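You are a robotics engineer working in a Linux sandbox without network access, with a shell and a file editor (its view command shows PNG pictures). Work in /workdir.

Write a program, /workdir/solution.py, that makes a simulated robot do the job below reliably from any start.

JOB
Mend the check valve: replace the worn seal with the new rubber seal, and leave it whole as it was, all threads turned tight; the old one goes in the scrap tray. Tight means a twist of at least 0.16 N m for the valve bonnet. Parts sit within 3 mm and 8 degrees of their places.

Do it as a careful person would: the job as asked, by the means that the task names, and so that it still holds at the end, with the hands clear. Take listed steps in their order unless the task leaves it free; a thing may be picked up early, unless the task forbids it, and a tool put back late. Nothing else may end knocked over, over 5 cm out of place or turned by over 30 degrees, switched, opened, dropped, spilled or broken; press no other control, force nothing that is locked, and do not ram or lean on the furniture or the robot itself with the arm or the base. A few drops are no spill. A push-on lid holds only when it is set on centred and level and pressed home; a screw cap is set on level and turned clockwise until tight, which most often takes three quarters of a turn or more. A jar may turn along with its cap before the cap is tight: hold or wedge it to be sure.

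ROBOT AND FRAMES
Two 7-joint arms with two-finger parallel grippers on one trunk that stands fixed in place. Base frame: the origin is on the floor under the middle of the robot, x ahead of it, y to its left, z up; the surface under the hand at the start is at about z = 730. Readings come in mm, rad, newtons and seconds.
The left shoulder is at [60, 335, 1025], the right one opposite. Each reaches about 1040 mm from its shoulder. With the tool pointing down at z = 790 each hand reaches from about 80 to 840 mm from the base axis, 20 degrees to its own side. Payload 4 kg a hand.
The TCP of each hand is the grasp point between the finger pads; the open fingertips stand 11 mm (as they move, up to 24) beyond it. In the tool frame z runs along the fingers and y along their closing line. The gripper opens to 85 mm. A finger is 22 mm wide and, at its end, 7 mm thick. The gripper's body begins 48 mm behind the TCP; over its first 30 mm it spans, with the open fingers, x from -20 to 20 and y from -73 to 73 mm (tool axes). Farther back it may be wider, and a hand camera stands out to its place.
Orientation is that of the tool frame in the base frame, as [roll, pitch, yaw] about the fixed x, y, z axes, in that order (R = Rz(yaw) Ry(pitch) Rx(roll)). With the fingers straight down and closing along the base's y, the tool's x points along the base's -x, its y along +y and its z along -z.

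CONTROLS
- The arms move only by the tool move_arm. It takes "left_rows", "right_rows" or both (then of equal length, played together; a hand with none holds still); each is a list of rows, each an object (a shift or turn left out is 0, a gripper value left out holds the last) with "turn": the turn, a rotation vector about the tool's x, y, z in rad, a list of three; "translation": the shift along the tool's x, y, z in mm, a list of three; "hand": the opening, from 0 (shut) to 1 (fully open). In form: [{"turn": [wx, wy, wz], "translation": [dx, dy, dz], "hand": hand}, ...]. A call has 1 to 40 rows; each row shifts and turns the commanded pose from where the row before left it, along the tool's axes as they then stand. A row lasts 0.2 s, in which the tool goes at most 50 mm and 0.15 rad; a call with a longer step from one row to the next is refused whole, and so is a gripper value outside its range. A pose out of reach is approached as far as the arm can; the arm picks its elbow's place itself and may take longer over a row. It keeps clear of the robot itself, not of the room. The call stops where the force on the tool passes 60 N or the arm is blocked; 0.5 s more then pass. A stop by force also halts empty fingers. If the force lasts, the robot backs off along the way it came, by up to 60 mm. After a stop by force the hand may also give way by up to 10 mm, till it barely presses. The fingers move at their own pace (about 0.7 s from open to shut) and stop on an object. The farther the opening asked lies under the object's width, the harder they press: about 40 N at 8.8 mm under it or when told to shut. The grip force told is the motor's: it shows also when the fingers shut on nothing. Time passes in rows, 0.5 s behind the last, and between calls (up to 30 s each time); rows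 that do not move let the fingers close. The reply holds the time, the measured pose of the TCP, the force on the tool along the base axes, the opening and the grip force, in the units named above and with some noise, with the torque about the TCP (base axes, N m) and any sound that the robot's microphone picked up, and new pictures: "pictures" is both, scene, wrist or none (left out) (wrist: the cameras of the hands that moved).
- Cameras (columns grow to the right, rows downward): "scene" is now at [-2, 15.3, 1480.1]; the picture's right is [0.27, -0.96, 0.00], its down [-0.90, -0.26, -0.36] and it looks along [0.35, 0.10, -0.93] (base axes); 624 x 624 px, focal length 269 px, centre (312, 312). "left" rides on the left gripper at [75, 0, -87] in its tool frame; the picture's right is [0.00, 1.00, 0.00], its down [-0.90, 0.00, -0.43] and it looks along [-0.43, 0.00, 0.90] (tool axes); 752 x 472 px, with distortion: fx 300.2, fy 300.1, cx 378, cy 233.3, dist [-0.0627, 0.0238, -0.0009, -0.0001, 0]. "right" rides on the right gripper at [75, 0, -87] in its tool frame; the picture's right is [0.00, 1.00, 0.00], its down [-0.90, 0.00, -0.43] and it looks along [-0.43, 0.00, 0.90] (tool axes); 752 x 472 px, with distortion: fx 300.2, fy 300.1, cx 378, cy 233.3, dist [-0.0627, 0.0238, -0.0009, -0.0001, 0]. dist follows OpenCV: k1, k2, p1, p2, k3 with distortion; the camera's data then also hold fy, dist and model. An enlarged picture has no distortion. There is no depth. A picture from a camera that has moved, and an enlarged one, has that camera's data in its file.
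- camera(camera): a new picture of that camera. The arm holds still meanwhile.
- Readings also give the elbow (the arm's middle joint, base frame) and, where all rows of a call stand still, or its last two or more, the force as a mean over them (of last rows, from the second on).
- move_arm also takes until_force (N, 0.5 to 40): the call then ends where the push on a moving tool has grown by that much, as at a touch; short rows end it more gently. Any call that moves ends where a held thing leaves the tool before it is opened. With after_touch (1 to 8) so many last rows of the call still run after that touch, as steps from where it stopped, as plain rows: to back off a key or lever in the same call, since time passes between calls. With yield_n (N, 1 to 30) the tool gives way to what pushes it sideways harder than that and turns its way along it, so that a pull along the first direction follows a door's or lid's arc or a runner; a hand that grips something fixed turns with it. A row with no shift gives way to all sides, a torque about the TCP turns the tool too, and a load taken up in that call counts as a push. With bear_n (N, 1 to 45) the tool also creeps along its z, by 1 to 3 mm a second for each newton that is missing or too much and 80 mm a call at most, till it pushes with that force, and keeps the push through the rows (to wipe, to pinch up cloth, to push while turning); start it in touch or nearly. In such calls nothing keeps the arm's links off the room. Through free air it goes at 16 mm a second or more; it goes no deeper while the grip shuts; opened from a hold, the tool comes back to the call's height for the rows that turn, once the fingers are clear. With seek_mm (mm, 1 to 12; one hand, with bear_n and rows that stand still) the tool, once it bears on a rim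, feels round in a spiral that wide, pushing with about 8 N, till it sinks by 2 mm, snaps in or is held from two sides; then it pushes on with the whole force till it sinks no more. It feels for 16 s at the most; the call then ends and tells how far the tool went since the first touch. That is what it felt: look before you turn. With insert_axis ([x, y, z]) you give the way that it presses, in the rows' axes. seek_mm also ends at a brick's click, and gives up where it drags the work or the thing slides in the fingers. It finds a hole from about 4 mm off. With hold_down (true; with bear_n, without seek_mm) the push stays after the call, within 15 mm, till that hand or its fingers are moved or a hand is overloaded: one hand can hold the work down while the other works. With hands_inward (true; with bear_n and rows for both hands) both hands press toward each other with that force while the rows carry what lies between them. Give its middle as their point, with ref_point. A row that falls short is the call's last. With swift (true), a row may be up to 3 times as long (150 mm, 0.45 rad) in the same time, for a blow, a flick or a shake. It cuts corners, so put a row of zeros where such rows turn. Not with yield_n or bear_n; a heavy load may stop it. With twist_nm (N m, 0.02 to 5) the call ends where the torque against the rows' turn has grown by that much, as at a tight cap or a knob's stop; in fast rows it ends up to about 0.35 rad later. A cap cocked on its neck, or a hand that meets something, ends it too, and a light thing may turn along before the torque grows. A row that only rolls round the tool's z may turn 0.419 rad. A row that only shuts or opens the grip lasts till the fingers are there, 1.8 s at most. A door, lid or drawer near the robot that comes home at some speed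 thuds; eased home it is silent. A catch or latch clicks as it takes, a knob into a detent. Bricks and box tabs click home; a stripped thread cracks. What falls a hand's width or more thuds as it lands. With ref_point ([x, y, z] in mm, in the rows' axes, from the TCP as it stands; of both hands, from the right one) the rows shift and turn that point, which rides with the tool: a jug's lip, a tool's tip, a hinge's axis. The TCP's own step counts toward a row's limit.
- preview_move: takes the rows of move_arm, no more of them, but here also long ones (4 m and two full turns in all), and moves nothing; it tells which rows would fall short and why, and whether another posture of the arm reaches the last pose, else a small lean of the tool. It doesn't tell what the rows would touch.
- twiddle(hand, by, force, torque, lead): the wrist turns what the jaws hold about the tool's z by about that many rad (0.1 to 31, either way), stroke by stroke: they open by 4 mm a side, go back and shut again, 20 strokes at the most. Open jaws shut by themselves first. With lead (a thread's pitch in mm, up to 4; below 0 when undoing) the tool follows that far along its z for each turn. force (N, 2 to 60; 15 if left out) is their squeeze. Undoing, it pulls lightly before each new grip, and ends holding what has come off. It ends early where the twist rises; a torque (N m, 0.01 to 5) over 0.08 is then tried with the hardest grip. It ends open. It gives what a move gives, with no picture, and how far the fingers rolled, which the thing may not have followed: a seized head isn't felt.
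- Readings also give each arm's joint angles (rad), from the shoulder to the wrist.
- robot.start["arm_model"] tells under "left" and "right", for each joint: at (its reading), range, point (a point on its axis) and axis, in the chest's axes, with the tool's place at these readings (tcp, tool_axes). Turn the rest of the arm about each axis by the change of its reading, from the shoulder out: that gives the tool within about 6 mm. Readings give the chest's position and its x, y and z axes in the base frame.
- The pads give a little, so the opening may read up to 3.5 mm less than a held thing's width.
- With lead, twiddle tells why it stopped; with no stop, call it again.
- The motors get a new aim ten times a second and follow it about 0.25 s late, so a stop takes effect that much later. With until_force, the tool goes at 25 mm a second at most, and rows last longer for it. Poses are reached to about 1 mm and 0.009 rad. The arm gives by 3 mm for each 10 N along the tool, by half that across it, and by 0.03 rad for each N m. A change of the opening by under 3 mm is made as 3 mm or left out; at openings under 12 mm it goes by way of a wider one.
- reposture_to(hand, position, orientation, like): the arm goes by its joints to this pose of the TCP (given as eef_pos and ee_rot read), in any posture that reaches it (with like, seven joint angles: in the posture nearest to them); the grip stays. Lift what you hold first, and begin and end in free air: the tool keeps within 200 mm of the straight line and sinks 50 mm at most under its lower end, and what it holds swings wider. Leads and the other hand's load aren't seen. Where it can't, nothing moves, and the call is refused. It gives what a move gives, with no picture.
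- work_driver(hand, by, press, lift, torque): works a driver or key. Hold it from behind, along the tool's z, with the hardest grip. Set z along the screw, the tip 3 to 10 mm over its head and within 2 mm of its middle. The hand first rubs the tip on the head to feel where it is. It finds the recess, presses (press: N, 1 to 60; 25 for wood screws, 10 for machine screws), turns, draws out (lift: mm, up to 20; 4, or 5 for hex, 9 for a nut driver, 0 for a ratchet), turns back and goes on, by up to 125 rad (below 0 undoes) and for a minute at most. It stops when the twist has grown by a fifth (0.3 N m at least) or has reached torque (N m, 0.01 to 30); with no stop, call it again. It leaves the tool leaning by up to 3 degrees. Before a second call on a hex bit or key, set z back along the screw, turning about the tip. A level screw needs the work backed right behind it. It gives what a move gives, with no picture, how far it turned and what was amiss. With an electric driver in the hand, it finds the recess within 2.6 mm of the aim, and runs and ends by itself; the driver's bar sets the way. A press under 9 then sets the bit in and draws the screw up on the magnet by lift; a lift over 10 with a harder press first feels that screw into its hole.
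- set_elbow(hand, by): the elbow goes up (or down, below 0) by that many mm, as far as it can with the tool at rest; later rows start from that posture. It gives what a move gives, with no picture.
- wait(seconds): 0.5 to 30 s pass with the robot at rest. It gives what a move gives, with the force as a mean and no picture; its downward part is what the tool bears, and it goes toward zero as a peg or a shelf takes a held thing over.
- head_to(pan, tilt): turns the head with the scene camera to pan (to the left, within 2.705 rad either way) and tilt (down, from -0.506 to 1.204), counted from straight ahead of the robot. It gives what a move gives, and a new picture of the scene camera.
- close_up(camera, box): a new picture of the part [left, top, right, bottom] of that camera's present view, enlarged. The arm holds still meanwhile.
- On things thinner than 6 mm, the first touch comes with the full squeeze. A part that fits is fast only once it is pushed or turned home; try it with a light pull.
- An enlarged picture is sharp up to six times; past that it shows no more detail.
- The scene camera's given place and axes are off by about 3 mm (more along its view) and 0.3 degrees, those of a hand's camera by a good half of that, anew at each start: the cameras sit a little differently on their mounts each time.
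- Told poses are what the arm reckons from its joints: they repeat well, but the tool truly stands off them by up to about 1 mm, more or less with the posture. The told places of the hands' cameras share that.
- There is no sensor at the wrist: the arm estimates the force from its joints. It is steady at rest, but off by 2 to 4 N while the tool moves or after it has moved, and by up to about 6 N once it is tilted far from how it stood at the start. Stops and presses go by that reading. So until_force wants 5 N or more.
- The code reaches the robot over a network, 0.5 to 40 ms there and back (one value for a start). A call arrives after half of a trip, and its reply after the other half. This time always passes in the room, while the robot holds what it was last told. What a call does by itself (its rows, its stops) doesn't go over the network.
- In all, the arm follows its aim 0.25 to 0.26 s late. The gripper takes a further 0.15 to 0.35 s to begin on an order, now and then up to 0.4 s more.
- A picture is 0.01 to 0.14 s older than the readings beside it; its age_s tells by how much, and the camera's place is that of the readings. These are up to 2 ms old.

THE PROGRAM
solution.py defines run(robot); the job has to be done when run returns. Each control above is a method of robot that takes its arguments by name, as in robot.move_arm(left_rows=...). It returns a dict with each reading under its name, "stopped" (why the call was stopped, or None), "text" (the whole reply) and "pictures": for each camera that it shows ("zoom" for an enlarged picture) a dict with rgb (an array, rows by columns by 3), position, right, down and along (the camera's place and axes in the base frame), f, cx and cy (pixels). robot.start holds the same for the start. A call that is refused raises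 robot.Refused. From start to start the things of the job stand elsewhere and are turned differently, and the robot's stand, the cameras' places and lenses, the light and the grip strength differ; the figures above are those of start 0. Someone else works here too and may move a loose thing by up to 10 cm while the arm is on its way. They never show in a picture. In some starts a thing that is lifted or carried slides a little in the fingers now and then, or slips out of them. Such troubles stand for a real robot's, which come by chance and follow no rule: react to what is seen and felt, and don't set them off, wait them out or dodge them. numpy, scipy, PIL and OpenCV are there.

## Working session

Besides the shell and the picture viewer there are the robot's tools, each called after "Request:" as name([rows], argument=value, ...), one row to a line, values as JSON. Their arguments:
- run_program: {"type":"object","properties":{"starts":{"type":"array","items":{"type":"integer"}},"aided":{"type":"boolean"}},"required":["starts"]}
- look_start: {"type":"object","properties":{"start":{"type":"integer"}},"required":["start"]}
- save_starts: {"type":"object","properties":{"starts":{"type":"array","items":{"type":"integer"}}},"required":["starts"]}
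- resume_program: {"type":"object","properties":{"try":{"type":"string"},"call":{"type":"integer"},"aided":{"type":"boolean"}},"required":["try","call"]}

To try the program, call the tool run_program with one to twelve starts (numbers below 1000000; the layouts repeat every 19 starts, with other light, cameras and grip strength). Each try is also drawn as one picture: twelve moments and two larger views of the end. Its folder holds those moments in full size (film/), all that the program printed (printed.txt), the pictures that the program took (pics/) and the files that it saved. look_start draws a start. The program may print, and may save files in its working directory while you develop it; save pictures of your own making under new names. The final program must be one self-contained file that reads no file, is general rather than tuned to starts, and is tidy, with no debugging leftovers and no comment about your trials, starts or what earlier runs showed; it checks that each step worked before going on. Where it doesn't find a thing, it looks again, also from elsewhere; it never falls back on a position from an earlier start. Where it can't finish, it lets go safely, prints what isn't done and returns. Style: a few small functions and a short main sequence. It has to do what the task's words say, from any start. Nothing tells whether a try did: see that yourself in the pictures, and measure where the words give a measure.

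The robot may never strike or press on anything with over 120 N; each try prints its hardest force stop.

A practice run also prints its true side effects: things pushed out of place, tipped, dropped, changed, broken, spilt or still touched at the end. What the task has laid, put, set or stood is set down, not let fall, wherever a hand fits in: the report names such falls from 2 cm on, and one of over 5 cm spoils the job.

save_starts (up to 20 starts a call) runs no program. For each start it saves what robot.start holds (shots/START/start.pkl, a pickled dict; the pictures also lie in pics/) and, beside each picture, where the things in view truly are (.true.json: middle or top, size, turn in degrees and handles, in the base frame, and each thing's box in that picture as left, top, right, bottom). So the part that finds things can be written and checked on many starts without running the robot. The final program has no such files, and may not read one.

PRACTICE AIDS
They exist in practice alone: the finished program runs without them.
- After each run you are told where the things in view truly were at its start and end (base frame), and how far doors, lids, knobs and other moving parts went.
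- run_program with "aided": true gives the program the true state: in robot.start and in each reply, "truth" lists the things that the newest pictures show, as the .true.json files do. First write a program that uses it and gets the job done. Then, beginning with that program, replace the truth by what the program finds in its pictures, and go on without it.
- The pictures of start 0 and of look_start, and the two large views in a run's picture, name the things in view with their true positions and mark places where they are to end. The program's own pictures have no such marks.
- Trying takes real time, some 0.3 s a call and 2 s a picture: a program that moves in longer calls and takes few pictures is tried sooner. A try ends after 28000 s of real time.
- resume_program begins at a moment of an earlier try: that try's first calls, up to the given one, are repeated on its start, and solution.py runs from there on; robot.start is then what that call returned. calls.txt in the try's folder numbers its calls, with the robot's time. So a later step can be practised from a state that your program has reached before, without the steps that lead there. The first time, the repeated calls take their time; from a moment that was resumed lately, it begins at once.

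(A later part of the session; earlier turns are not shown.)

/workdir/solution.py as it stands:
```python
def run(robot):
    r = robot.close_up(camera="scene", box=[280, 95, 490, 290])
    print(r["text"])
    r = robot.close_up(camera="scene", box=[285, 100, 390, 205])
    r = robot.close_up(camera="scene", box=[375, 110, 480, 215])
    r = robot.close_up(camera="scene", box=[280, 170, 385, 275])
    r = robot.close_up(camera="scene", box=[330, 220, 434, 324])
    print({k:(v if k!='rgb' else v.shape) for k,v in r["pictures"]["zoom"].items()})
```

View /workdir/pics/leaflet.png

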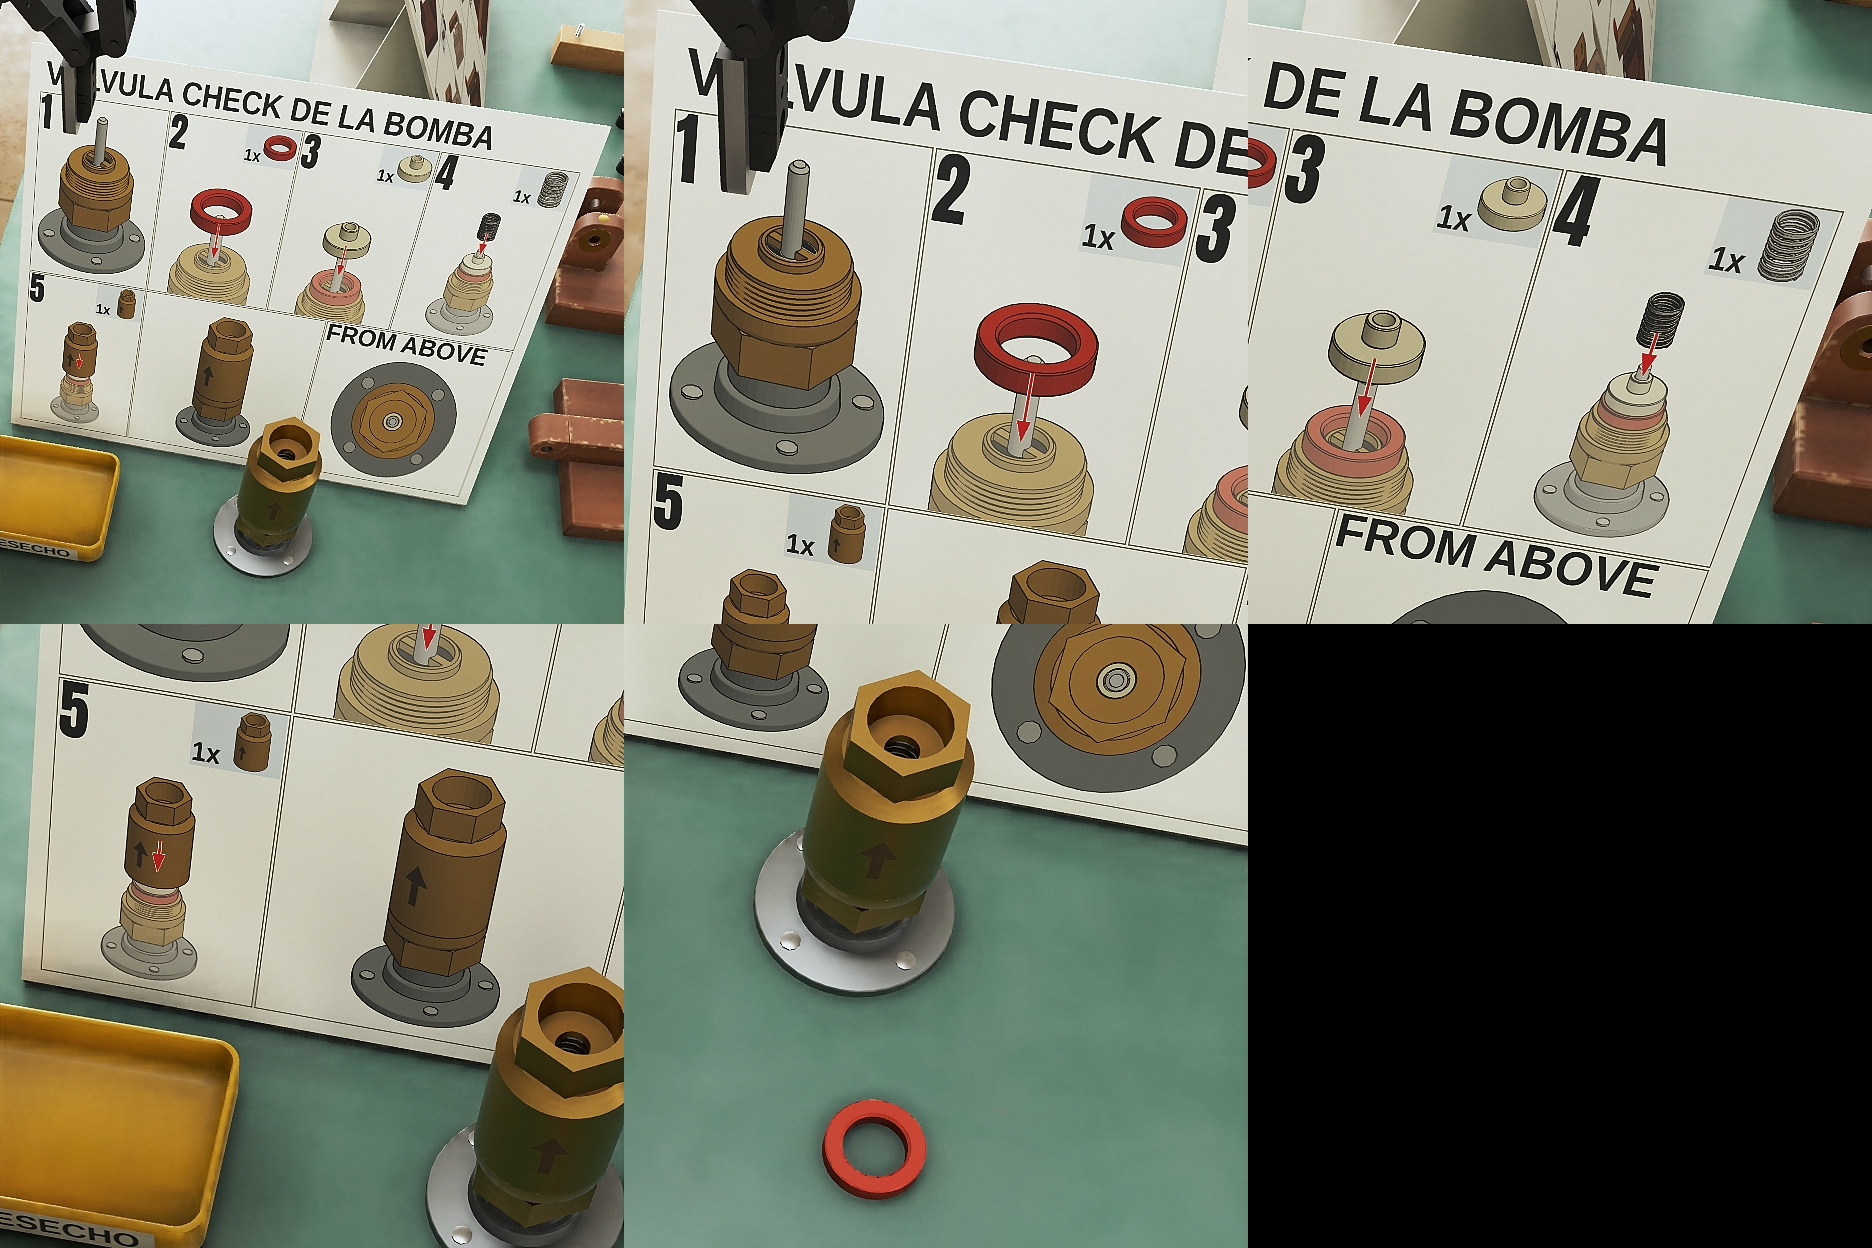

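```bash
mkdir -p /workdir/dev; cd /workdir/dev; cat > lib0.py <<'EOF'
import numpy as np, cv2, pickle
from scipy.spatial.transform import Rotation as Rot

DOWN = np.diag([-1.0, 1.0, -1.0])
def down(yaw=0.0, lean=0.0):
    return Rot.from_euler("z", yaw).as_matrix() @ Rot.from_euler("y", -lean).as_matrix() @ DOWN

class Arm:
    def __init__(self, robot, side):
        self.robot, self.side = robot, side
        self.note(robot.start)
    def note(self, r):
        s = self.side
        if s + "_eef_pos" in r:
            self.r = r
            self.p = np.array(r[s + "_eef_pos"], float)
            self.R = Rot.from_euler("xyz", r[s + "_ee_rot"]).as_matrix()
            self.width = r[s + "_width"]
        return r
    def show(self, tag=""):
        r, s = self.r, self.side
        print(tag, "t", r["time"], "p", r[s+"_eef_pos"], "rot", r[s+"_ee_rot"], "F", r[s+"_force"], "T", r[s+"_wrist_torque"], "w", r[s+"_width"], r[s+"_finger_force"], "j7", r[s+"_joint angles"][6], "stop", r["stopped"])
    def rows(self, p, R, step=40.0, hand=None):
        p = np.array(p, float)
        w = Rot.from_matrix(self.R.T @ R).as_rotvec()
        n = int(max(1, np.ceil(np.linalg.norm(p - self.p) / step), np.ceil(np.linalg.norm(w) / 0.14)))
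        out = []
        for i in range(n):
            Ri = self.R @ Rot.from_rotvec(w * i / n).as_matrix()
            row = {"translation": (Ri.T @ (p - self.p) / n).tolist(), "turn": (w / n).tolist()}
            if hand is not None: row["hand"] = hand
            out.append(row)
        return out
    def play(self, rows, **kw):
        return self.note(self.robot.move_arm(**{self.side + "_rows": rows}, **kw))
    def go(self, p, R=None, step=40.0, hand=None, **kw):
        R = self.R if R is None else R
        rows = self.rows(p, R, step, hand)
        while rows:
            r = self.play(rows[:40], **kw); rows = rows[40:]
            if r["stopped"]: break
        return r
    def grip(self, mm):
        return self.play([{"hand": float(np.clip(mm / 85, 0, 1))}])
    def pic(self):
        return self.robot.camera(camera=self.side)
    def zoom(self, point, half=60):
        c = self.p + self.R @ np.array([75, 0, -87.0])
        d = self.R.T @ (np.array(point) - c)
        z = d @ [-0.43, 0, 0.903]
        u, v = 378 + 300 * d[1] / z, 233 + 300 * (d @ [-0.903, 0, -0.43]) / z
        u = np.clip(u, half, 752 - half); v = np.clip(v, half, 472 - half)
        return self.robot.close_up(camera=self.side, box=[int(u-half), int(v-half), int(u+half), int(v+half)])

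def truth(r):
    return {t["name"]: t for t in r.get("truth", [])}
def ptruth(r):
    for t in r.get("truth", []):
        if any(k in t["name"] for k in ("valve", "seal", "disc", "poppet")) and "leaflet" not in t["name"]:
            print("   truth", t)
EOF
cat > e1.py <<'EOF'
def run(robot):
    L, A = Arm(robot, "left"), Arm(robot, "right")
    print(type(robot.start["truth"]), robot.start["truth"])
    V = np.array([460., -50., 0])
    L.go([350, 420, 1100], down()); L.show("left")
    A.go(V + [0, 0, 960], down()); A.show("over")
    print(A.r["text"])
    A.go(V + [0, 0, 960], down()); A.show("over2")
    r = A.pic(); print(r["text"]); print(r.keys())
    r = A.zoom(V + [0, 0, 850]); print(r["text"])
    A.go(V + [0, 0, 900], down()); A.show("over3")
    A.go(V + [0, 0, 900], down()); A.show("over3")
    A.pic()
    A.zoom(V + [0, 0, 850], 80)
    A.go(V + [0, 0, 830], down(), step=20); A.show("down")
    A.go(V + [0, 0, 830], down(), step=20); A.show("down")
    A.pic()
    A.grip(0); A.show("grip")
    print(A.r["text"])
    r = A.note(robot.twiddle(hand="right", by=-3.0, force=30, torque=1.0, lead=-2)); print(r["text"])
    ptruth(A.pic())
    r = A.note(robot.twiddle(hand="right", by=-20.0, force=30, torque=1.0, lead=-2)); print(r["text"])
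    ptruth(A.pic())
EOF
cat lib0.py e1.py > ../solution.py
```

```text
(no output)
```

Request:
run_program(starts=[1], aided=true)

```text
start 1: the program ran to its end; ended at 104 s after 17 calls; force stops 0; side effects: none; picture: runs/004_start1/film.png
truly, at the start (base frame, mm): rubber seal middle [345.0, -73.0, 734.0], turned -133.0 degrees; valve spring middle [460.0, -50.0, 830.0], turned -90.0 degrees; valve bonnet middle [460.0, -50.0, 827.0], turned -90.0 degrees; scrap top [450.0, 150.0, 734.0], turned -90.0 degrees; scrap tray middle [450.0, 150.0, 744.0], turned -90.0 degrees; check valve leaflet middle [623.0, -16.0, 863.0], turned -91.0 degrees
truly, at the end (base frame, mm): rubber seal middle [345.0, -73.0, 734.0], turned -133.0 degrees; valve spring middle [460.0, -50.0, 830.0], turned -90.0 degrees; valve bonnet middle [460.0, -50.0, 832.0], turned 95.0 degrees; scrap top [450.0, 150.0, 734.0], turned -90.0 degrees; check valve leaflet middle [623.0, -16.0, 863.0], turned -91.0 degrees; scrap tray middle [450.0, 150.0, 744.0], turned -90.0 degrees; press lid middle [594.0, -366.0, 759.0], turned 4.0 degrees
ee_rot: [-3.141, 0.0, -3.14]
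left_force: [0.4, 0.4, -0.1]
left_mean force: [0.49, 0.43, -0.06]
left_wrist_torque: [0.04, -0.02, -0.01]
left_width: 85.3
left_finger_force: 0.0
left_joint angles: [-1.635, 0.342, -1.73, 1.681, 0.339, 1.518, 3.019]
left_elbow: [38.0, 463.8, 1423.1]
right_eef_pos: [459.8, -49.8, 832.1]
right_ee_rot: [3.14, 0.005, -2.237]
right_force: [0.1, 0.0, 0.2]
right_mean force: [0.19, -0.03, 0.19]
right_wrist_torque: [-0.04, -0.03, -0.07]
right_width: 73.7
right_finger_force: 0.0
right_joint angles: [0.014, 0.969, -1.093, 1.641, 0.937, 1.134, 2.684]
right_elbow: [403.0, -333.9, 1267.8]
chest position: [0.1, -0.0, 1024.7]
chest axes: [[1.0, 0.0, 0.0], [0.0, 1.0, 0.0], [0.0, 0.0, 1.0]]
head pan, tilt: [0.197, 1.182]
fingers rolled: -3.002
strokes: 2
   truth {'name': 'rubber seal', 'centre': [345.0, -73.0, 734.0], 'size': [42.0, 42.0, 9.0], 'yaw': -133.0, 'tilt': 0, 'foot_top_z': [730.0, 739.0]}
   truth {'name': 'valve spring', 'centre': [460.0, -50.0, 830.0], 'size': [23.0, 23.0, 28.0], 'yaw': -90.0, 'tilt': 0, 'foot_top_z': [816.0, 844.0]}
   truth {'name': 'valve bonnet', 'centre': [460.0, -50.0, 828.0], 'size': [59.0, 59.0, 81.0], 'yaw': 83.0, 'tilt': 0, 'foot_top_z': [787.0, 868.0]}
time: 103.8
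left_eef_pos: [349.5, 419.9, 1100.0]
left_ee_rot: [-3.141, 0.0, -3.14]
left_force: [0.4, 0.9, 1.6]
left_mean force: [0.48, 0.94, 1.63]
left_wrist_torque: [-0.1, 0.17, -0.05]
left_width: 85.3
left_finger_force: 0.2
left_joint angles: [-1.635, 0.344, -1.731, 1.681, 0.339, 1.52, 3.018]
left_elbow: [37.9, 464.9, 1423.0]
right_eef_pos: [459.9, -49.4, 837.3]
right_ee_rot: [3.141, -0.003, -2.07]
right_force: [-0.1, 1.6, 0.7]
right_mean force: [-0.04, 1.53, 0.76]
right_wrist_torque: [-0.16, 0.03, -0.1]
right_width: 73.1
right_finger_force: 0.1
right_joint angles: [0.035, 0.937, -1.051, 1.628, 0.888, 1.126, 2.887]
right_elbow: [395.9, -327.2, 1279.0]
chest position: [0.1, -0.0, 1024.7]
chest axes: [[1.0, 0.0, 0.0], [0.0, 1.0, 0.0], [0.0, 0.0, 1.0]]
head pan, tilt: [0.197, 1.182]
fingers rolled: -12.741
strokes: 5
   truth {'name': 'rubber seal', 'centre': [345.0, -73.0, 734.0], 'size': [42.0, 42.0, 9.0], 'yaw': -133.0, 'tilt': 0, 'foot_top_z': [730.0, 739.0]}
   truth {'name': 'valve spring', 'centre': [460.0, -50.0, 830.0], 'size': [23.0, 23.0, 28.0], 'yaw': -90.0, 'tilt': 0, 'foot_top_z': [816.0, 844.0]}
   truth {'name': 'valve bonnet', 'centre': [460.0, -50.0, 832.0], 'size': [59.0, 59.0, 81.0], 'yaw': 95.0, 'tilt': 0, 'foot_top_z': [792.0, 873.0]}
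```

```bash
cd /workdir; cat runs/004_start1/calls.txt; grep -v -E "^(left_|chest|head|right_elbow)" runs/004_start1/printed.txt | cut -c1-420; ls runs/004_start1/pics
cat > dev/sheet.py <<'EOF'
import sys
from PIL import Image, ImageDraw
out, cols, h = sys.argv[1], int(sys.argv[2]), int(sys.argv[3])
fs = sys.argv[4:]
ims = [Image.open(f).convert("RGB") for f in fs]
ims = [im.resize((int(im.width*h/im.height), h), Image.LANCZOS) if im.height != h else im for im in ims]
w = max(im.width for im in ims)
W = Image.new("RGB", (w*cols, h*((len(ims)+cols-1)//cols)))
for i, im in enumerate(ims):
    ImageDraw.Draw(im).text((3, 3), "/".join(fs[i].split("/")[-3:]).replace("/pics", ""), fill=(255, 255, 0))
    W.paste(im, ((i % cols)*w, (i//cols)*h))
W.save(out)
EOF
python3 dev/sheet.py pics/a.png 3 472 $(ls runs/004_start1/pics/*.png | grep -v /000_)
```

```text
1 4.1 s move_arm
2 6.2 s move_arm
3 6.9 s move_arm
4 7.0 s camera
5 7.0 s close_up
6 8.0 s move_arm
7 8.7 s move_arm
8 8.8 s camera
9 8.8 s close_up
10 10.2 s move_arm
11 10.9 s move_arm
12 10.9 s camera
13 12.6 s move_arm
14 32.3 s twiddle
15 32.3 s camera
16 103.8 s twiddle
17 103.8 s camera
<class 'list'> [{'name': 'rubber seal', 'centre': [345.0, -73.0, 734.0], 'size': [42.0, 42.0, 9.0], 'yaw': -133.0, 'tilt': 0, 'foot_top_z': [730.0, 739.0]}, {'name': 'valve spring', 'centre': [460.0, -50.0, 830.0], 'size': [23.0, 23.0, 28.0], 'yaw': -90.0, 'tilt': 0, 'foot_top_z': [816.0, 844.0]}, {'name': 'valve bonnet', 'centre': [460.0, -50.0, 827.0], 'size': [59.0, 59.0, 81.0], 'yaw': -90.0, 'tilt': 0, 'foot_top_
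left t 4.1 p [349.3, 420.1, 1099.8] rot [-3.138, 0.004, -3.142] F [1.1, 0.4, 0.4] T [0.01, 0.1, 0.08] w 85.3 0.1 j7 3.019 stop None
over t 6.2 p [460.4, -50.4, 959.4] rot [-3.142, 0.0, 3.142] F [0.0, 0.3, 1.6] T [-0.09, -0.08, 0.0] w 85.3 0.1 j7 2.002 stop None
time: 6.2
right_eef_pos: [460.4, -50.4, 959.4]
right_ee_rot: [-3.142, 0.0, 3.142]
right_force: [0.0, 0.3, 1.6]
right_wrist_torque: [-0.09, -0.08, 0.0]
right_width: 85.3
right_finger_force: 0.1
right_joint angles: [0.03, 0.733, -1.065, 1.463, 0.648, 1.328, 2.002]
right joints allow a turn about the tool's z of: [6.283, -1.396]
over2 t 6.9 p [460.3, -49.6, 960.7] rot [3.14, 0.002, 3.142] F [-0.3, 0.3, 0.0] T [-0.09, -0.17, -0.07] w 85.3 0.0 j7 2.002 stop None
taken
dict_keys(['stopped', 'text', 'taken', 'truth', 'pictures'])
3.91 times; it has an f, cx and cy of its own
over3 t 8.0 p [459.9, -49.7, 899.3] rot [-3.14, -0.002, -3.14] F [0.7, 0.2, 1.6] T [-0.04, -0.08, 0.03] w 85.3 0.1 j7 1.948 stop None
over3 t 8.7 p [459.7, -50.0, 900.5] rot [-3.141, 0.0, -3.14] F [0.9, 0.0, 1.4] T [-0.01, -0.01, 0.05] w 85.3 0.2 j7 1.948 stop None
down t 10.2 p [459.8, -50.3, 829.7] rot [-3.141, -0.002, -3.14] F [1.6, 0.1, 2.5] T [0.07, 0.14, -0.01] w 85.3 0.1 j7 1.868 stop None
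down t 10.9 p [459.6, -50.6, 830.6] rot [-3.141, -0.002, 3.135] F [1.2, -0.5, 1.5] T [0.13, 0.06, -0.07] w 85.3 0.1 j7 1.861 stop None
grip t 12.6 p [460.1, -49.5, 830.6] rot [3.138, 0.0, 3.134] F [0.3, 0.2, 3.8] T [0.46, -0.03, -0.17] w 58.3 34.1 j7 1.862 stop None
time: 12.6
right_eef_pos: [460.1, -49.5, 830.6]
right_ee_rot: [3.138, 0.0, 3.134]
right_force: [0.3, 0.2, 3.8]
right_mean force: [0.3, 0.55, 2.43]
right_wrist_torque: [0.46, -0.03, -0.17]
right_width: 58.3
right_finger_force: 34.1
right_joint angles: [0.072, 0.892, -0.944, 1.639, 0.813, 1.047, 1.862]
right joints allow a turn about the tool's z of: [6.283, -1.396]
time: 32.3
right_eef_pos: [459.8, -49.8, 832.1]
right_ee_rot: [3.14, 0.005, -2.237]
right_force: [0.1, 0.0, 0.2]
right_mean force: [0.19, -0.03, 0.19]
right_wrist_torque: [-0.04, -0.03, -0.07]
right_width: 73.7
right_finger_force: 0.0
right_joint angles: [0.014, 0.969, -1.093, 1.641, 0.937, 1.134, 2.684]
fingers rolled: -3.002
strokes: 2
   truth {'name': 'rubber seal', 'centre': [345.0, -73.0, 734.0], 'size': [42.0, 42.0, 9.0], 'yaw': -133.0, 'tilt': 0, 'foot_top_z': [730.0, 739.0]}
   truth {'name': 'valve spring', 'centre': [460.0, -50.0, 830.0], 'size': [23.0, 23.0, 28.0], 'yaw': -90.0, 'tilt': 0, 'foot_top_z': [816.0, 844.0]}
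   truth {'name': 'valve bonnet', 'centre': [460.0, -50.0, 828.0], 'size': [59.0, 59.0, 81.0], 'yaw': 83.0, 'tilt': 0, 'foot_top_z': [787.0, 868.0]}
time: 103.8
right_eef_pos: [459.9, -49.4, 837.3]
right_ee_rot: [3.141, -0.003, -2.07]
right_force: [-0.1, 1.6, 0.7]
right_mean force: [-0.04, 1.53, 0.76]
right_wrist_torque: [-0.16, 0.03, -0.1]
right_width: 73.1
right_finger_force: 0.1
right_joint angles: [0.035, 0.937, -1.051, 1.628, 0.888, 1.126, 2.887]
fingers rolled: -12.741
strokes: 5
   truth {'name': 'rubber seal', 'centre': [345.0, -73.0, 734.0], 'size': [42.0, 42.0, 9.0], 'yaw': -133.0, 'tilt': 0, 'foot_top_z': [730.0, 739.0]}
   truth {'name': 'valve spring', 'centre': [460.0, -50.0, 830.0], 'size': [23.0, 23.0, 28.0], 'yaw': -90.0, 'tilt': 0, 'foot_top_z': [816.0, 844.0]}
   truth {'name': 'valve bonnet', 'centre': [460.0, -50.0, 832.0], 'size': [59.0, 59.0, 81.0], 'yaw': 95.0, 'tilt': 0, 'foot_top_z': [792.0, 873.0]}
000_left.json
000_left.png
000_right.json
000_right.png
000_scene.json
000_scene.png
005_right.json
005_right.png
006_zoom.json
006_zoom.png
009_right.json
009_right.png
010_zoom.json
010_zoom.png
013_right.json
013_right.png
018_right.json
018_right.png
021_right.json
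021_right.png
```

View /workdir/pics/a.png

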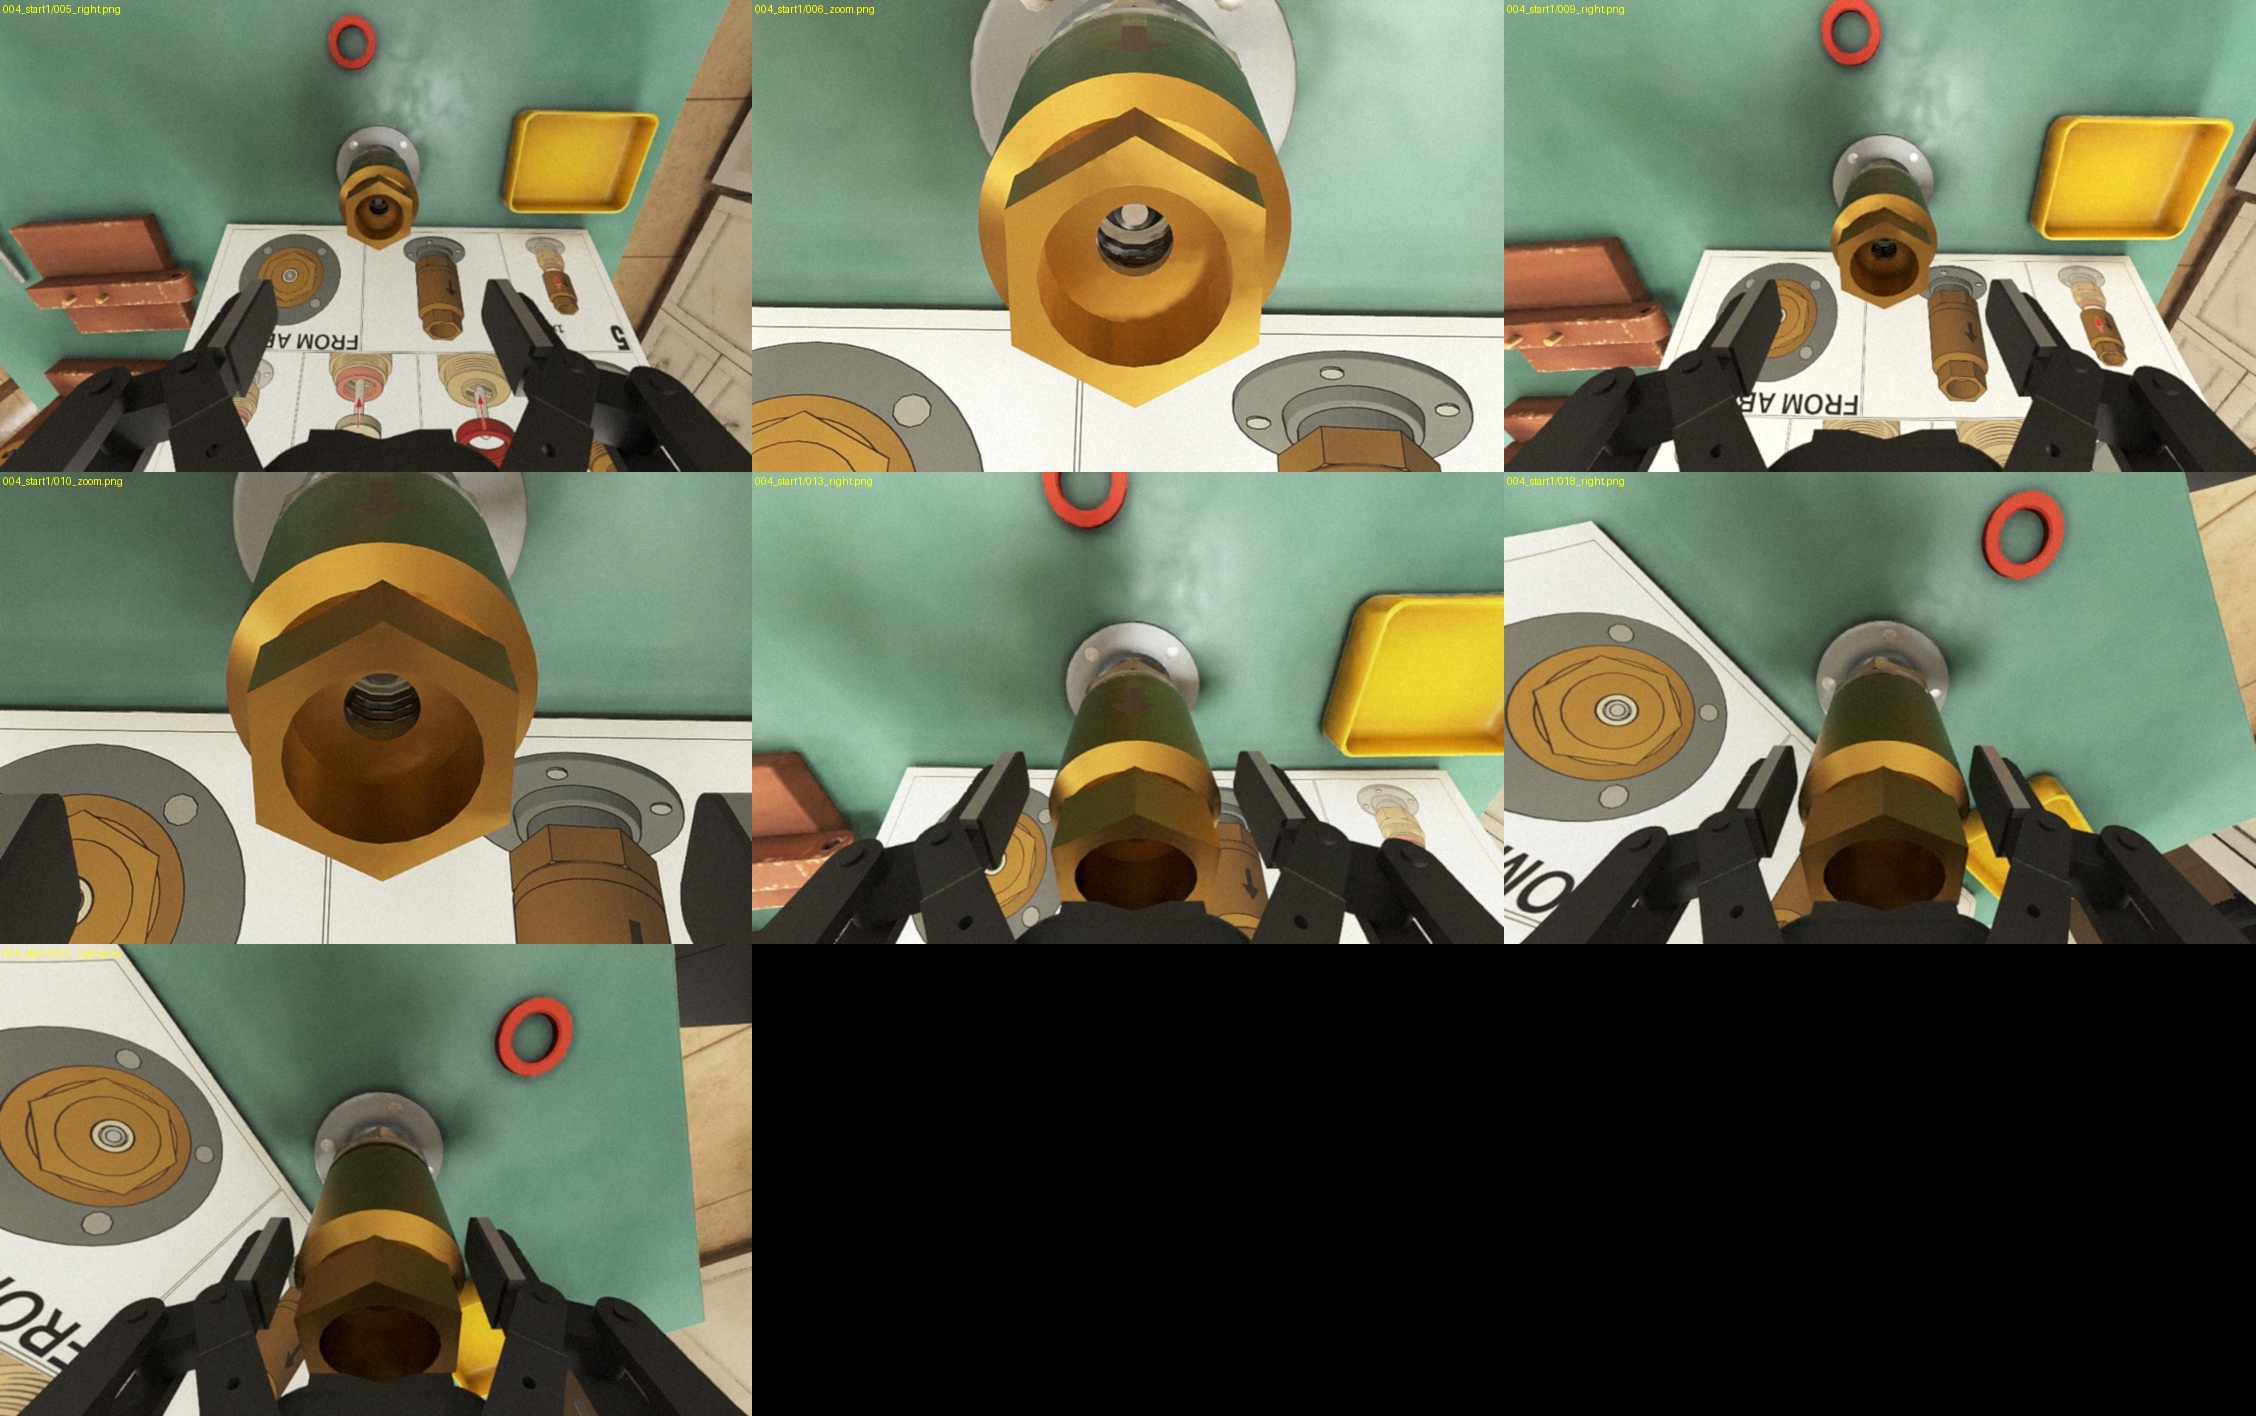

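```bash
cd /workdir/dev; cat > e2.py <<'EOF'
def run(robot):
    print(robot.start.keys())
    robot.start = robot.wait(seconds=0.5)
    L, A = Arm(robot, "left"), Arm(robot, "right")
    V = np.array([460., -50., 0])
    r = A.note(robot.twiddle(hand="right", by=-12.0, force=30, torque=1.0, lead=-2.2)); print(r["text"]); print({k:v for k,v in r.items() if not k.startswith(("left","right","text","truth"))})
    ptruth(A.pic())
EOF
cat lib0.py e2.py > ../solution.py
```

```text
(no output)
```

Request:
resume_program(try="runs/004_start1", call=17, aided=true)

```text
start 1: the program ran to its end; ended at 156 s after 3 calls; force stops 0; side effects: cv bonnet is still touched; picture: runs/005_start1/film.png
truly, at the start (base frame, mm): rubber seal middle [345.0, -73.0, 734.0], turned -133.0 degrees; valve spring middle [460.0, -50.0, 830.0], turned -90.0 degrees; valve bonnet middle [460.0, -50.0, 827.0], turned -90.0 degrees; scrap top [450.0, 150.0, 734.0], turned -90.0 degrees; scrap tray middle [450.0, 150.0, 744.0], turned -90.0 degrees; check valve leaflet middle [623.0, -16.0, 863.0], turned -91.0 degrees
truly, at the end (base frame, mm): rubber seal middle [345.0, -73.0, 734.0], turned -133.0 degrees; valve spring middle [460.0, -50.0, 830.0], turned -90.0 degrees; valve bonnet middle [460.0, -50.0, 838.0], turned -85.0 degrees; scrap top [450.0, 150.0, 734.0], turned -90.0 degrees; check valve leaflet middle [623.0, -16.0, 863.0], turned -91.0 degrees; scrap tray middle [450.0, 150.0, 744.0], turned -90.0 degrees; press lid middle [594.0, -366.0, 759.0], turned 4.0 degrees
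dict_keys(['stopped', 'text', 'time', 'left_eef_pos', 'left_ee_rot', 'left_force', 'left_wrist_torque', 'left_width', 'left_finger_force', 'left_joint angles', 'left_elbow', 'right_eef_pos', 'right_ee_rot', 'right_force', 'right_wrist_torque', 'right_width', 'right_finger_force', 'right_joint angles', 'right_elbow', 'chest position', 'chest axes', 'head pan, tilt', 'taken', 'truth', 'pictures', 'arm_model'])
time: 156.4
left_eef_pos: [349.7, 419.8, 1099.8]
left_ee_rot: [-3.141, 0.0, -3.14]
left_force: [0.8, 0.2, -0.2]
left_wrist_torque: [-0.06, 0.18, 0.02]
left_width: 85.3
left_finger_force: 0.0
left_joint angles: [-1.635, 0.344, -1.731, 1.681, 0.34, 1.52, 3.016]
left_elbow: [39.0, 465.1, 1423.0]
right_eef_pos: [460.2, -49.7, 843.1]
right_ee_rot: [3.14, -0.002, -2.068]
right_force: [0.4, 0.8, -2.9]
right_wrist_torque: [-0.11, 0.06, -0.14]
right_width: 57.7
right_finger_force: 33.4
right_joint angles: [0.037, 0.918, -1.038, 1.623, 0.86, 1.124, 2.908]
right_elbow: [390.9, -325.9, 1285.2]
chest position: [0.1, -0.0, 1024.7]
chest axes: [[1.0, 0.0, -0.0001], [0.0, 1.0, 0.0], [0.0001, 0.0, 1.0]]
head pan, tilt: [0.197, 1.182]
fingers rolled: -9.425
strokes: 4
stopped: it has come off its thread and is still held
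{'stopped': 'it has come off its thread and is still held', 'time': 156.4, 'chest position': [0.1, -0.0, 1024.7], 'chest axes': [[1.0, 0.0, -0.0001], [0.0, 1.0, 0.0], [0.0001, 0.0, 1.0]], 'head pan, tilt': [0.197, 1.182], 'fingers rolled': -9.425, 'strokes': 4, 'pictures': {}}
   truth {'name': 'rubber seal', 'centre': [345.0, -73.0, 734.0], 'size': [42.0, 42.0, 9.0], 'yaw': -133.0, 'tilt': 0, 'foot_top_z': [730.0, 739.0]}
   truth {'name': 'valve spring', 'centre': [460.0, -50.0, 830.0], 'size': [23.0, 23.0, 28.0], 'yaw': -90.0, 'tilt': 0, 'foot_top_z': [816.0, 844.0]}
   truth {'name': 'valve bonnet', 'centre': [460.0, -50.0, 838.0], 'size': [59.0, 59.0, 81.0], 'yaw': -85.0, 'tilt': 0, 'foot_top_z': [797.0, 879.0]}
```

```bash
cd /workdir/dev; cat > e3.py <<'EOF'
def run(robot):
    L, A = Arm(robot, "left"), Arm(robot, "right")
    V = np.array([460., -50., 0])
    A.go(V + [0, 0, 915], step=15); A.show("lifted")
    ptruth(A.pic())
    P = V + [-90, -150, 0]
    A.go(P + [0, 0, 915], down()); A.show("carried")
    A.go(P + [0, 0, 785], down(), step=30); A.show("low")
    A.go(P + [0, 0, 765], down(), step=2, until_force=6); A.show("touch")
    A.grip(85); A.show("open")
    A.go(P + [0, 0, 900], down()); A.show("up")
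    ptruth(A.pic())
    A.go(V + [0, 0, 900], down()); A.show("over")
    ptruth(A.pic())
    A.zoom(V + [0, 0, 820], 50)
    A.go(V + [-40, 0, 850], down(0, 0.7)); A.show("side")
    ptruth(A.pic())
    A.zoom(V + [0, 0, 815], 90)
    A.go(V + [0, 0, 900], down()); A.show("over")
    A.go(V + [0, 0, 834], down(), step=20, hand=45/85); A.show("at spring")
    A.pic()
    A.grip(22); A.show("22")
    A.grip(19); A.show("19")
    ptruth(A.pic())
    A.zoom(V + [0, 0, 830], 60)
EOF
cat lib0.py e3.py > ../solution.py
```

```text
(no output)
```

Request:
resume_program(try="runs/005_start1", call=20, aided=true)

```text
start 1: the program ran to its end; ended at 175 s after 21 calls; force stops 0; side effects: cv poppet is still touched; picture: runs/006_start1/film.png
truly, at the start (base frame, mm): rubber seal middle [345.0, -73.0, 734.0], turned -133.0 degrees; valve spring middle [460.0, -50.0, 830.0], turned -90.0 degrees; valve bonnet middle [460.0, -50.0, 827.0], turned -90.0 degrees; scrap top [450.0, 150.0, 734.0], turned -90.0 degrees; scrap tray middle [450.0, 150.0, 744.0], turned -90.0 degrees; check valve leaflet middle [623.0, -16.0, 863.0], turned -91.0 degrees
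truly, at the end (base frame, mm): rubber seal middle [345.0, -73.0, 734.0], turned -133.0 degrees; valve disc middle [460.0, -51.0, 816.0], turned -90.0 degrees; valve spring middle [460.0, -51.0, 830.0], turned -90.0 degrees; valve bonnet middle [370.0, -200.0, 770.0], turned -146.0 degrees; worn seal middle [460.0, -50.0, 802.0], turned -90.0 degrees; scrap top [450.0, 150.0, 734.0], turned -90.0 degrees; check valve leaflet middle [623.0, -16.0, 863.0], turned -91.0 degrees; scrap tray middle [450.0, 150.0, 744.0], turned -90.0 degrees; press lid middle [594.0, -366.0, 759.0], turned 4.0 degrees
t': 0, 'foot_top_z': [816.0, 844.0]}
   truth {'name': 'valve bonnet', 'centre': [370.0, -200.0, 770.0], 'size': [59.0, 59.0, 81.0], 'yaw': -146.0, 'tilt': 0, 'foot_top_z': [730.0, 811.0]}
   truth {'name': 'worn seal', 'centre': [460.0, -50.0, 802.0], 'size': [42.0, 42.0, 9.0], 'yaw': -90.0, 'tilt': 0, 'foot_top_z': [798.0, 807.0]}
side t 169.4 p [420.4, -49.5, 850.3] rot [3.131, 0.705, 3.131] F [-0.3, 1.8, 0.6] T [-0.13, 0.16, -0.25] w 85.3 0.0 j7 0.543 stop None
   truth {'name': 'rubber seal', 'centre': [345.0, -73.0, 734.0], 'size': [42.0, 42.0, 9.0], 'yaw': -133.0, 'tilt': 0, 'foot_top_z': [730.0, 739.0]}
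   truth {'name': 'valve disc', 'centre': [460.0, -50.0, 816.0], 'size': [38.0, 38.0, 18.0], 'yaw': -90.0, 'tilt': 0, 'foot_top_z': [807.0, 825.0]}
   truth {'name': 'valve spring', 'centre': [460.0, -50.0, 830.0], 'size': [23.0, 23.0, 28.0], 'yaw': -90.0, 'tilt': 0, 'foot_top_z': [816.0, 844.0]}
   truth {'name': 'valve bonnet', 'centre': [370.0, -200.0, 770.0], 'size': [59.0, 59.0, 81.0], 'yaw': -146.0, 'tilt': 0, 'foot_top_z': [730.0, 811.0]}
   truth {'name': 'worn seal', 'centre': [460.0, -50.0, 802.0], 'size': [42.0, 42.0, 9.0], 'yaw': -90.0, 'tilt': 0, 'foot_top_z': [798.0, 807.0]}
over t 171.8 p [460.4, -49.6, 900.1] rot [-3.138, 0.0, -3.136] F [-0.1, 1.1, 1.4] T [-0.14, -0.1, -0.04] w 85.3 0.0 j7 1.983 stop None
at spring t 173.2 p [459.5, -50.4, 834.1] rot [3.141, 0.002, 3.137] F [0.4, -0.2, 0.9] T [0.03, 0.03, -0.04] w 45.2 0.1 j7 1.908 stop None
22 t 174.6 p [459.7, -50.1, 834.4] rot [3.14, 0.002, 3.137] F [-0.1, 0.3, 1.3] T [0.02, -0.06, -0.07] w 38.0 34.1 j7 1.909 stop None
19 t 175.3 p [459.7, -50.1, 834.4] rot [3.14, 0.002, 3.137] F [-0.3, 0.5, 1.4] T [0.04, -0.07, -0.05] w 38.0 34.1 j7 1.909 stop None
   truth {'name': 'rubber seal', 'centre': [345.0, -73.0, 734.0], 'size': [42.0, 42.0, 9.0], 'yaw': -133.0, 'tilt': 0, 'foot_top_z': [730.0, 739.0]}
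   truth {'name': 'valve disc', 'centre': [460.0, -51.0, 816.0], 'size': [38.0, 38.0, 18.0], 'yaw': -90.0, 'tilt': 0, 'foot_top_z': [807.0, 825.0]}
   truth {'name': 'valve spring', 'centre': [460.0, -51.0, 830.0], 'size': [23.0, 23.0, 28.0], 'yaw': -90.0, 'tilt': 0, 'foot_top_z': [816.0, 844.0]}
   truth {'name': 'valve bonnet', 'centre': [370.0, -200.0, 770.0], 'size': [59.0, 59.0, 81.0], 'yaw': -146.0, 'tilt': 0, 'foot_top_z': [730.0, 811.0]}
   truth {'name': 'worn seal', 'centre': [460.0, -50.0, 802.0], 'size': [42.0, 42.0, 9.0], 'yaw': -90.0, 'tilt': 0, 'foot_top_z': [798.0, 807.0]}
```

```bash
cd /workdir; cat runs/005_start1/calls.txt
```

```text
1 4.1 s move_arm
2 6.2 s move_arm
3 6.9 s move_arm
4 7.0 s camera
5 7.0 s close_up
6 8.0 s move_arm
7 8.7 s move_arm
8 8.8 s camera
9 8.8 s close_up
10 10.2 s move_arm
11 10.9 s move_arm
12 10.9 s camera
13 12.6 s move_arm
14 32.3 s twiddle
15 32.3 s camera
16 103.8 s twiddle
17 103.8 s camera
18 104.8 s wait
19 156.4 s twiddle
20 156.4 s camera
```

```bash
cd /workdir; grep -v truth runs/006_start1/printed.txt; ls runs/006_start1/pics/*.png; python3 dev/sheet.py pics/a.png 3 472 $(ls runs/006_start1/pics/*.png | tail -9)
```

```text
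lifted t 158.0 p [460.2, -50.2, 916.6] rot [3.14, -0.002, -2.068] F [-1.6, 0.0, -3.6] T [-0.06, -0.24, -0.15] w 57.7 34.0 j7 2.985 stop None
carried t 160.2 p [369.7, -199.9, 914.7] rot [3.142, -0.004, 3.138] F [1.1, -0.1, -3.1] T [-0.06, 0.12, -0.02] w 57.7 34.4 j7 2.25 stop None
low t 161.8 p [371.2, -199.4, 784.7] rot [-3.142, 0.003, 3.141] F [0.5, -0.7, -2.8] T [0.04, 0.02, -0.07] w 57.7 33.6 j7 1.92 stop None
touch t 163.1 p [370.5, -199.8, 780.8] rot [-3.142, 0.002, 3.139] F [1.0, 0.0, -1.3] T [-0.01, 0.08, -0.01] w 57.7 34.6 j7 1.908 stop stopped in row 4 (right hand): the force on the tool changed by as much as was asked; the commanded pose now lies on the row's line, as far along as the tool got
open t 164.3 p [370.6, -199.7, 780.9] rot [-3.142, 0.003, 3.139] F [1.0, 0.0, 2.3] T [-0.05, 0.07, 0.0] w 85.3 0.2 j7 1.908 stop None
up t 165.4 p [369.5, -200.4, 899.9] rot [-3.141, 0.004, -3.133] F [0.8, -1.0, -0.2] T [-0.03, 0.05, 0.03] w 85.3 0.1 j7 2.217 stop None
over t 167.0 p [460.7, -50.4, 899.4] rot [-3.14, -0.011, 3.141] F [0.4, -1.6, -0.4] T [0.15, -0.19, -0.12] w 85.3 0.0 j7 2.047 stop None
side t 169.4 p [420.4, -49.5, 850.3] rot [3.131, 0.705, 3.131] F [-0.3, 1.8, 0.6] T [-0.13, 0.16, -0.25] w 85.3 0.0 j7 0.543 stop None
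over t 171.8 p [460.4, -49.6, 900.1] rot [-3.138, 0.0, -3.136] F [-0.1, 1.1, 1.4] T [-0.14, -0.1, -0.04] w 85.3 0.0 j7 1.983 stop None
at spring t 173.2 p [459.5, -50.4, 834.1] rot [3.141, 0.002, 3.137] F [0.4, -0.2, 0.9] T [0.03, 0.03, -0.04] w 45.2 0.1 j7 1.908 stop None
22 t 174.6 p [459.7, -50.1, 834.4] rot [3.14, 0.002, 3.137] F [-0.1, 0.3, 1.3] T [0.02, -0.06, -0.07] w 38.0 34.1 j7 1.909 stop None
19 t 175.3 p [459.7, -50.1, 834.4] rot [3.14, 0.002, 3.137] F [-0.3, 0.5, 1.4] T [0.04, -0.07, -0.05] w 38.0 34.1 j7 1.909 stop None
runs/006_start1/pics/027_right.png
runs/006_start1/pics/029_right.png
runs/006_start1/pics/036_right.png
runs/006_start1/pics/038_right.png
runs/006_start1/pics/039_zoom.png
runs/006_start1/pics/041_right.png
runs/006_start1/pics/042_zoom.png
runs/006_start1/pics/045_right.png
runs/006_start1/pics/049_right.png
runs/006_start1/pics/050_zoom.png
```

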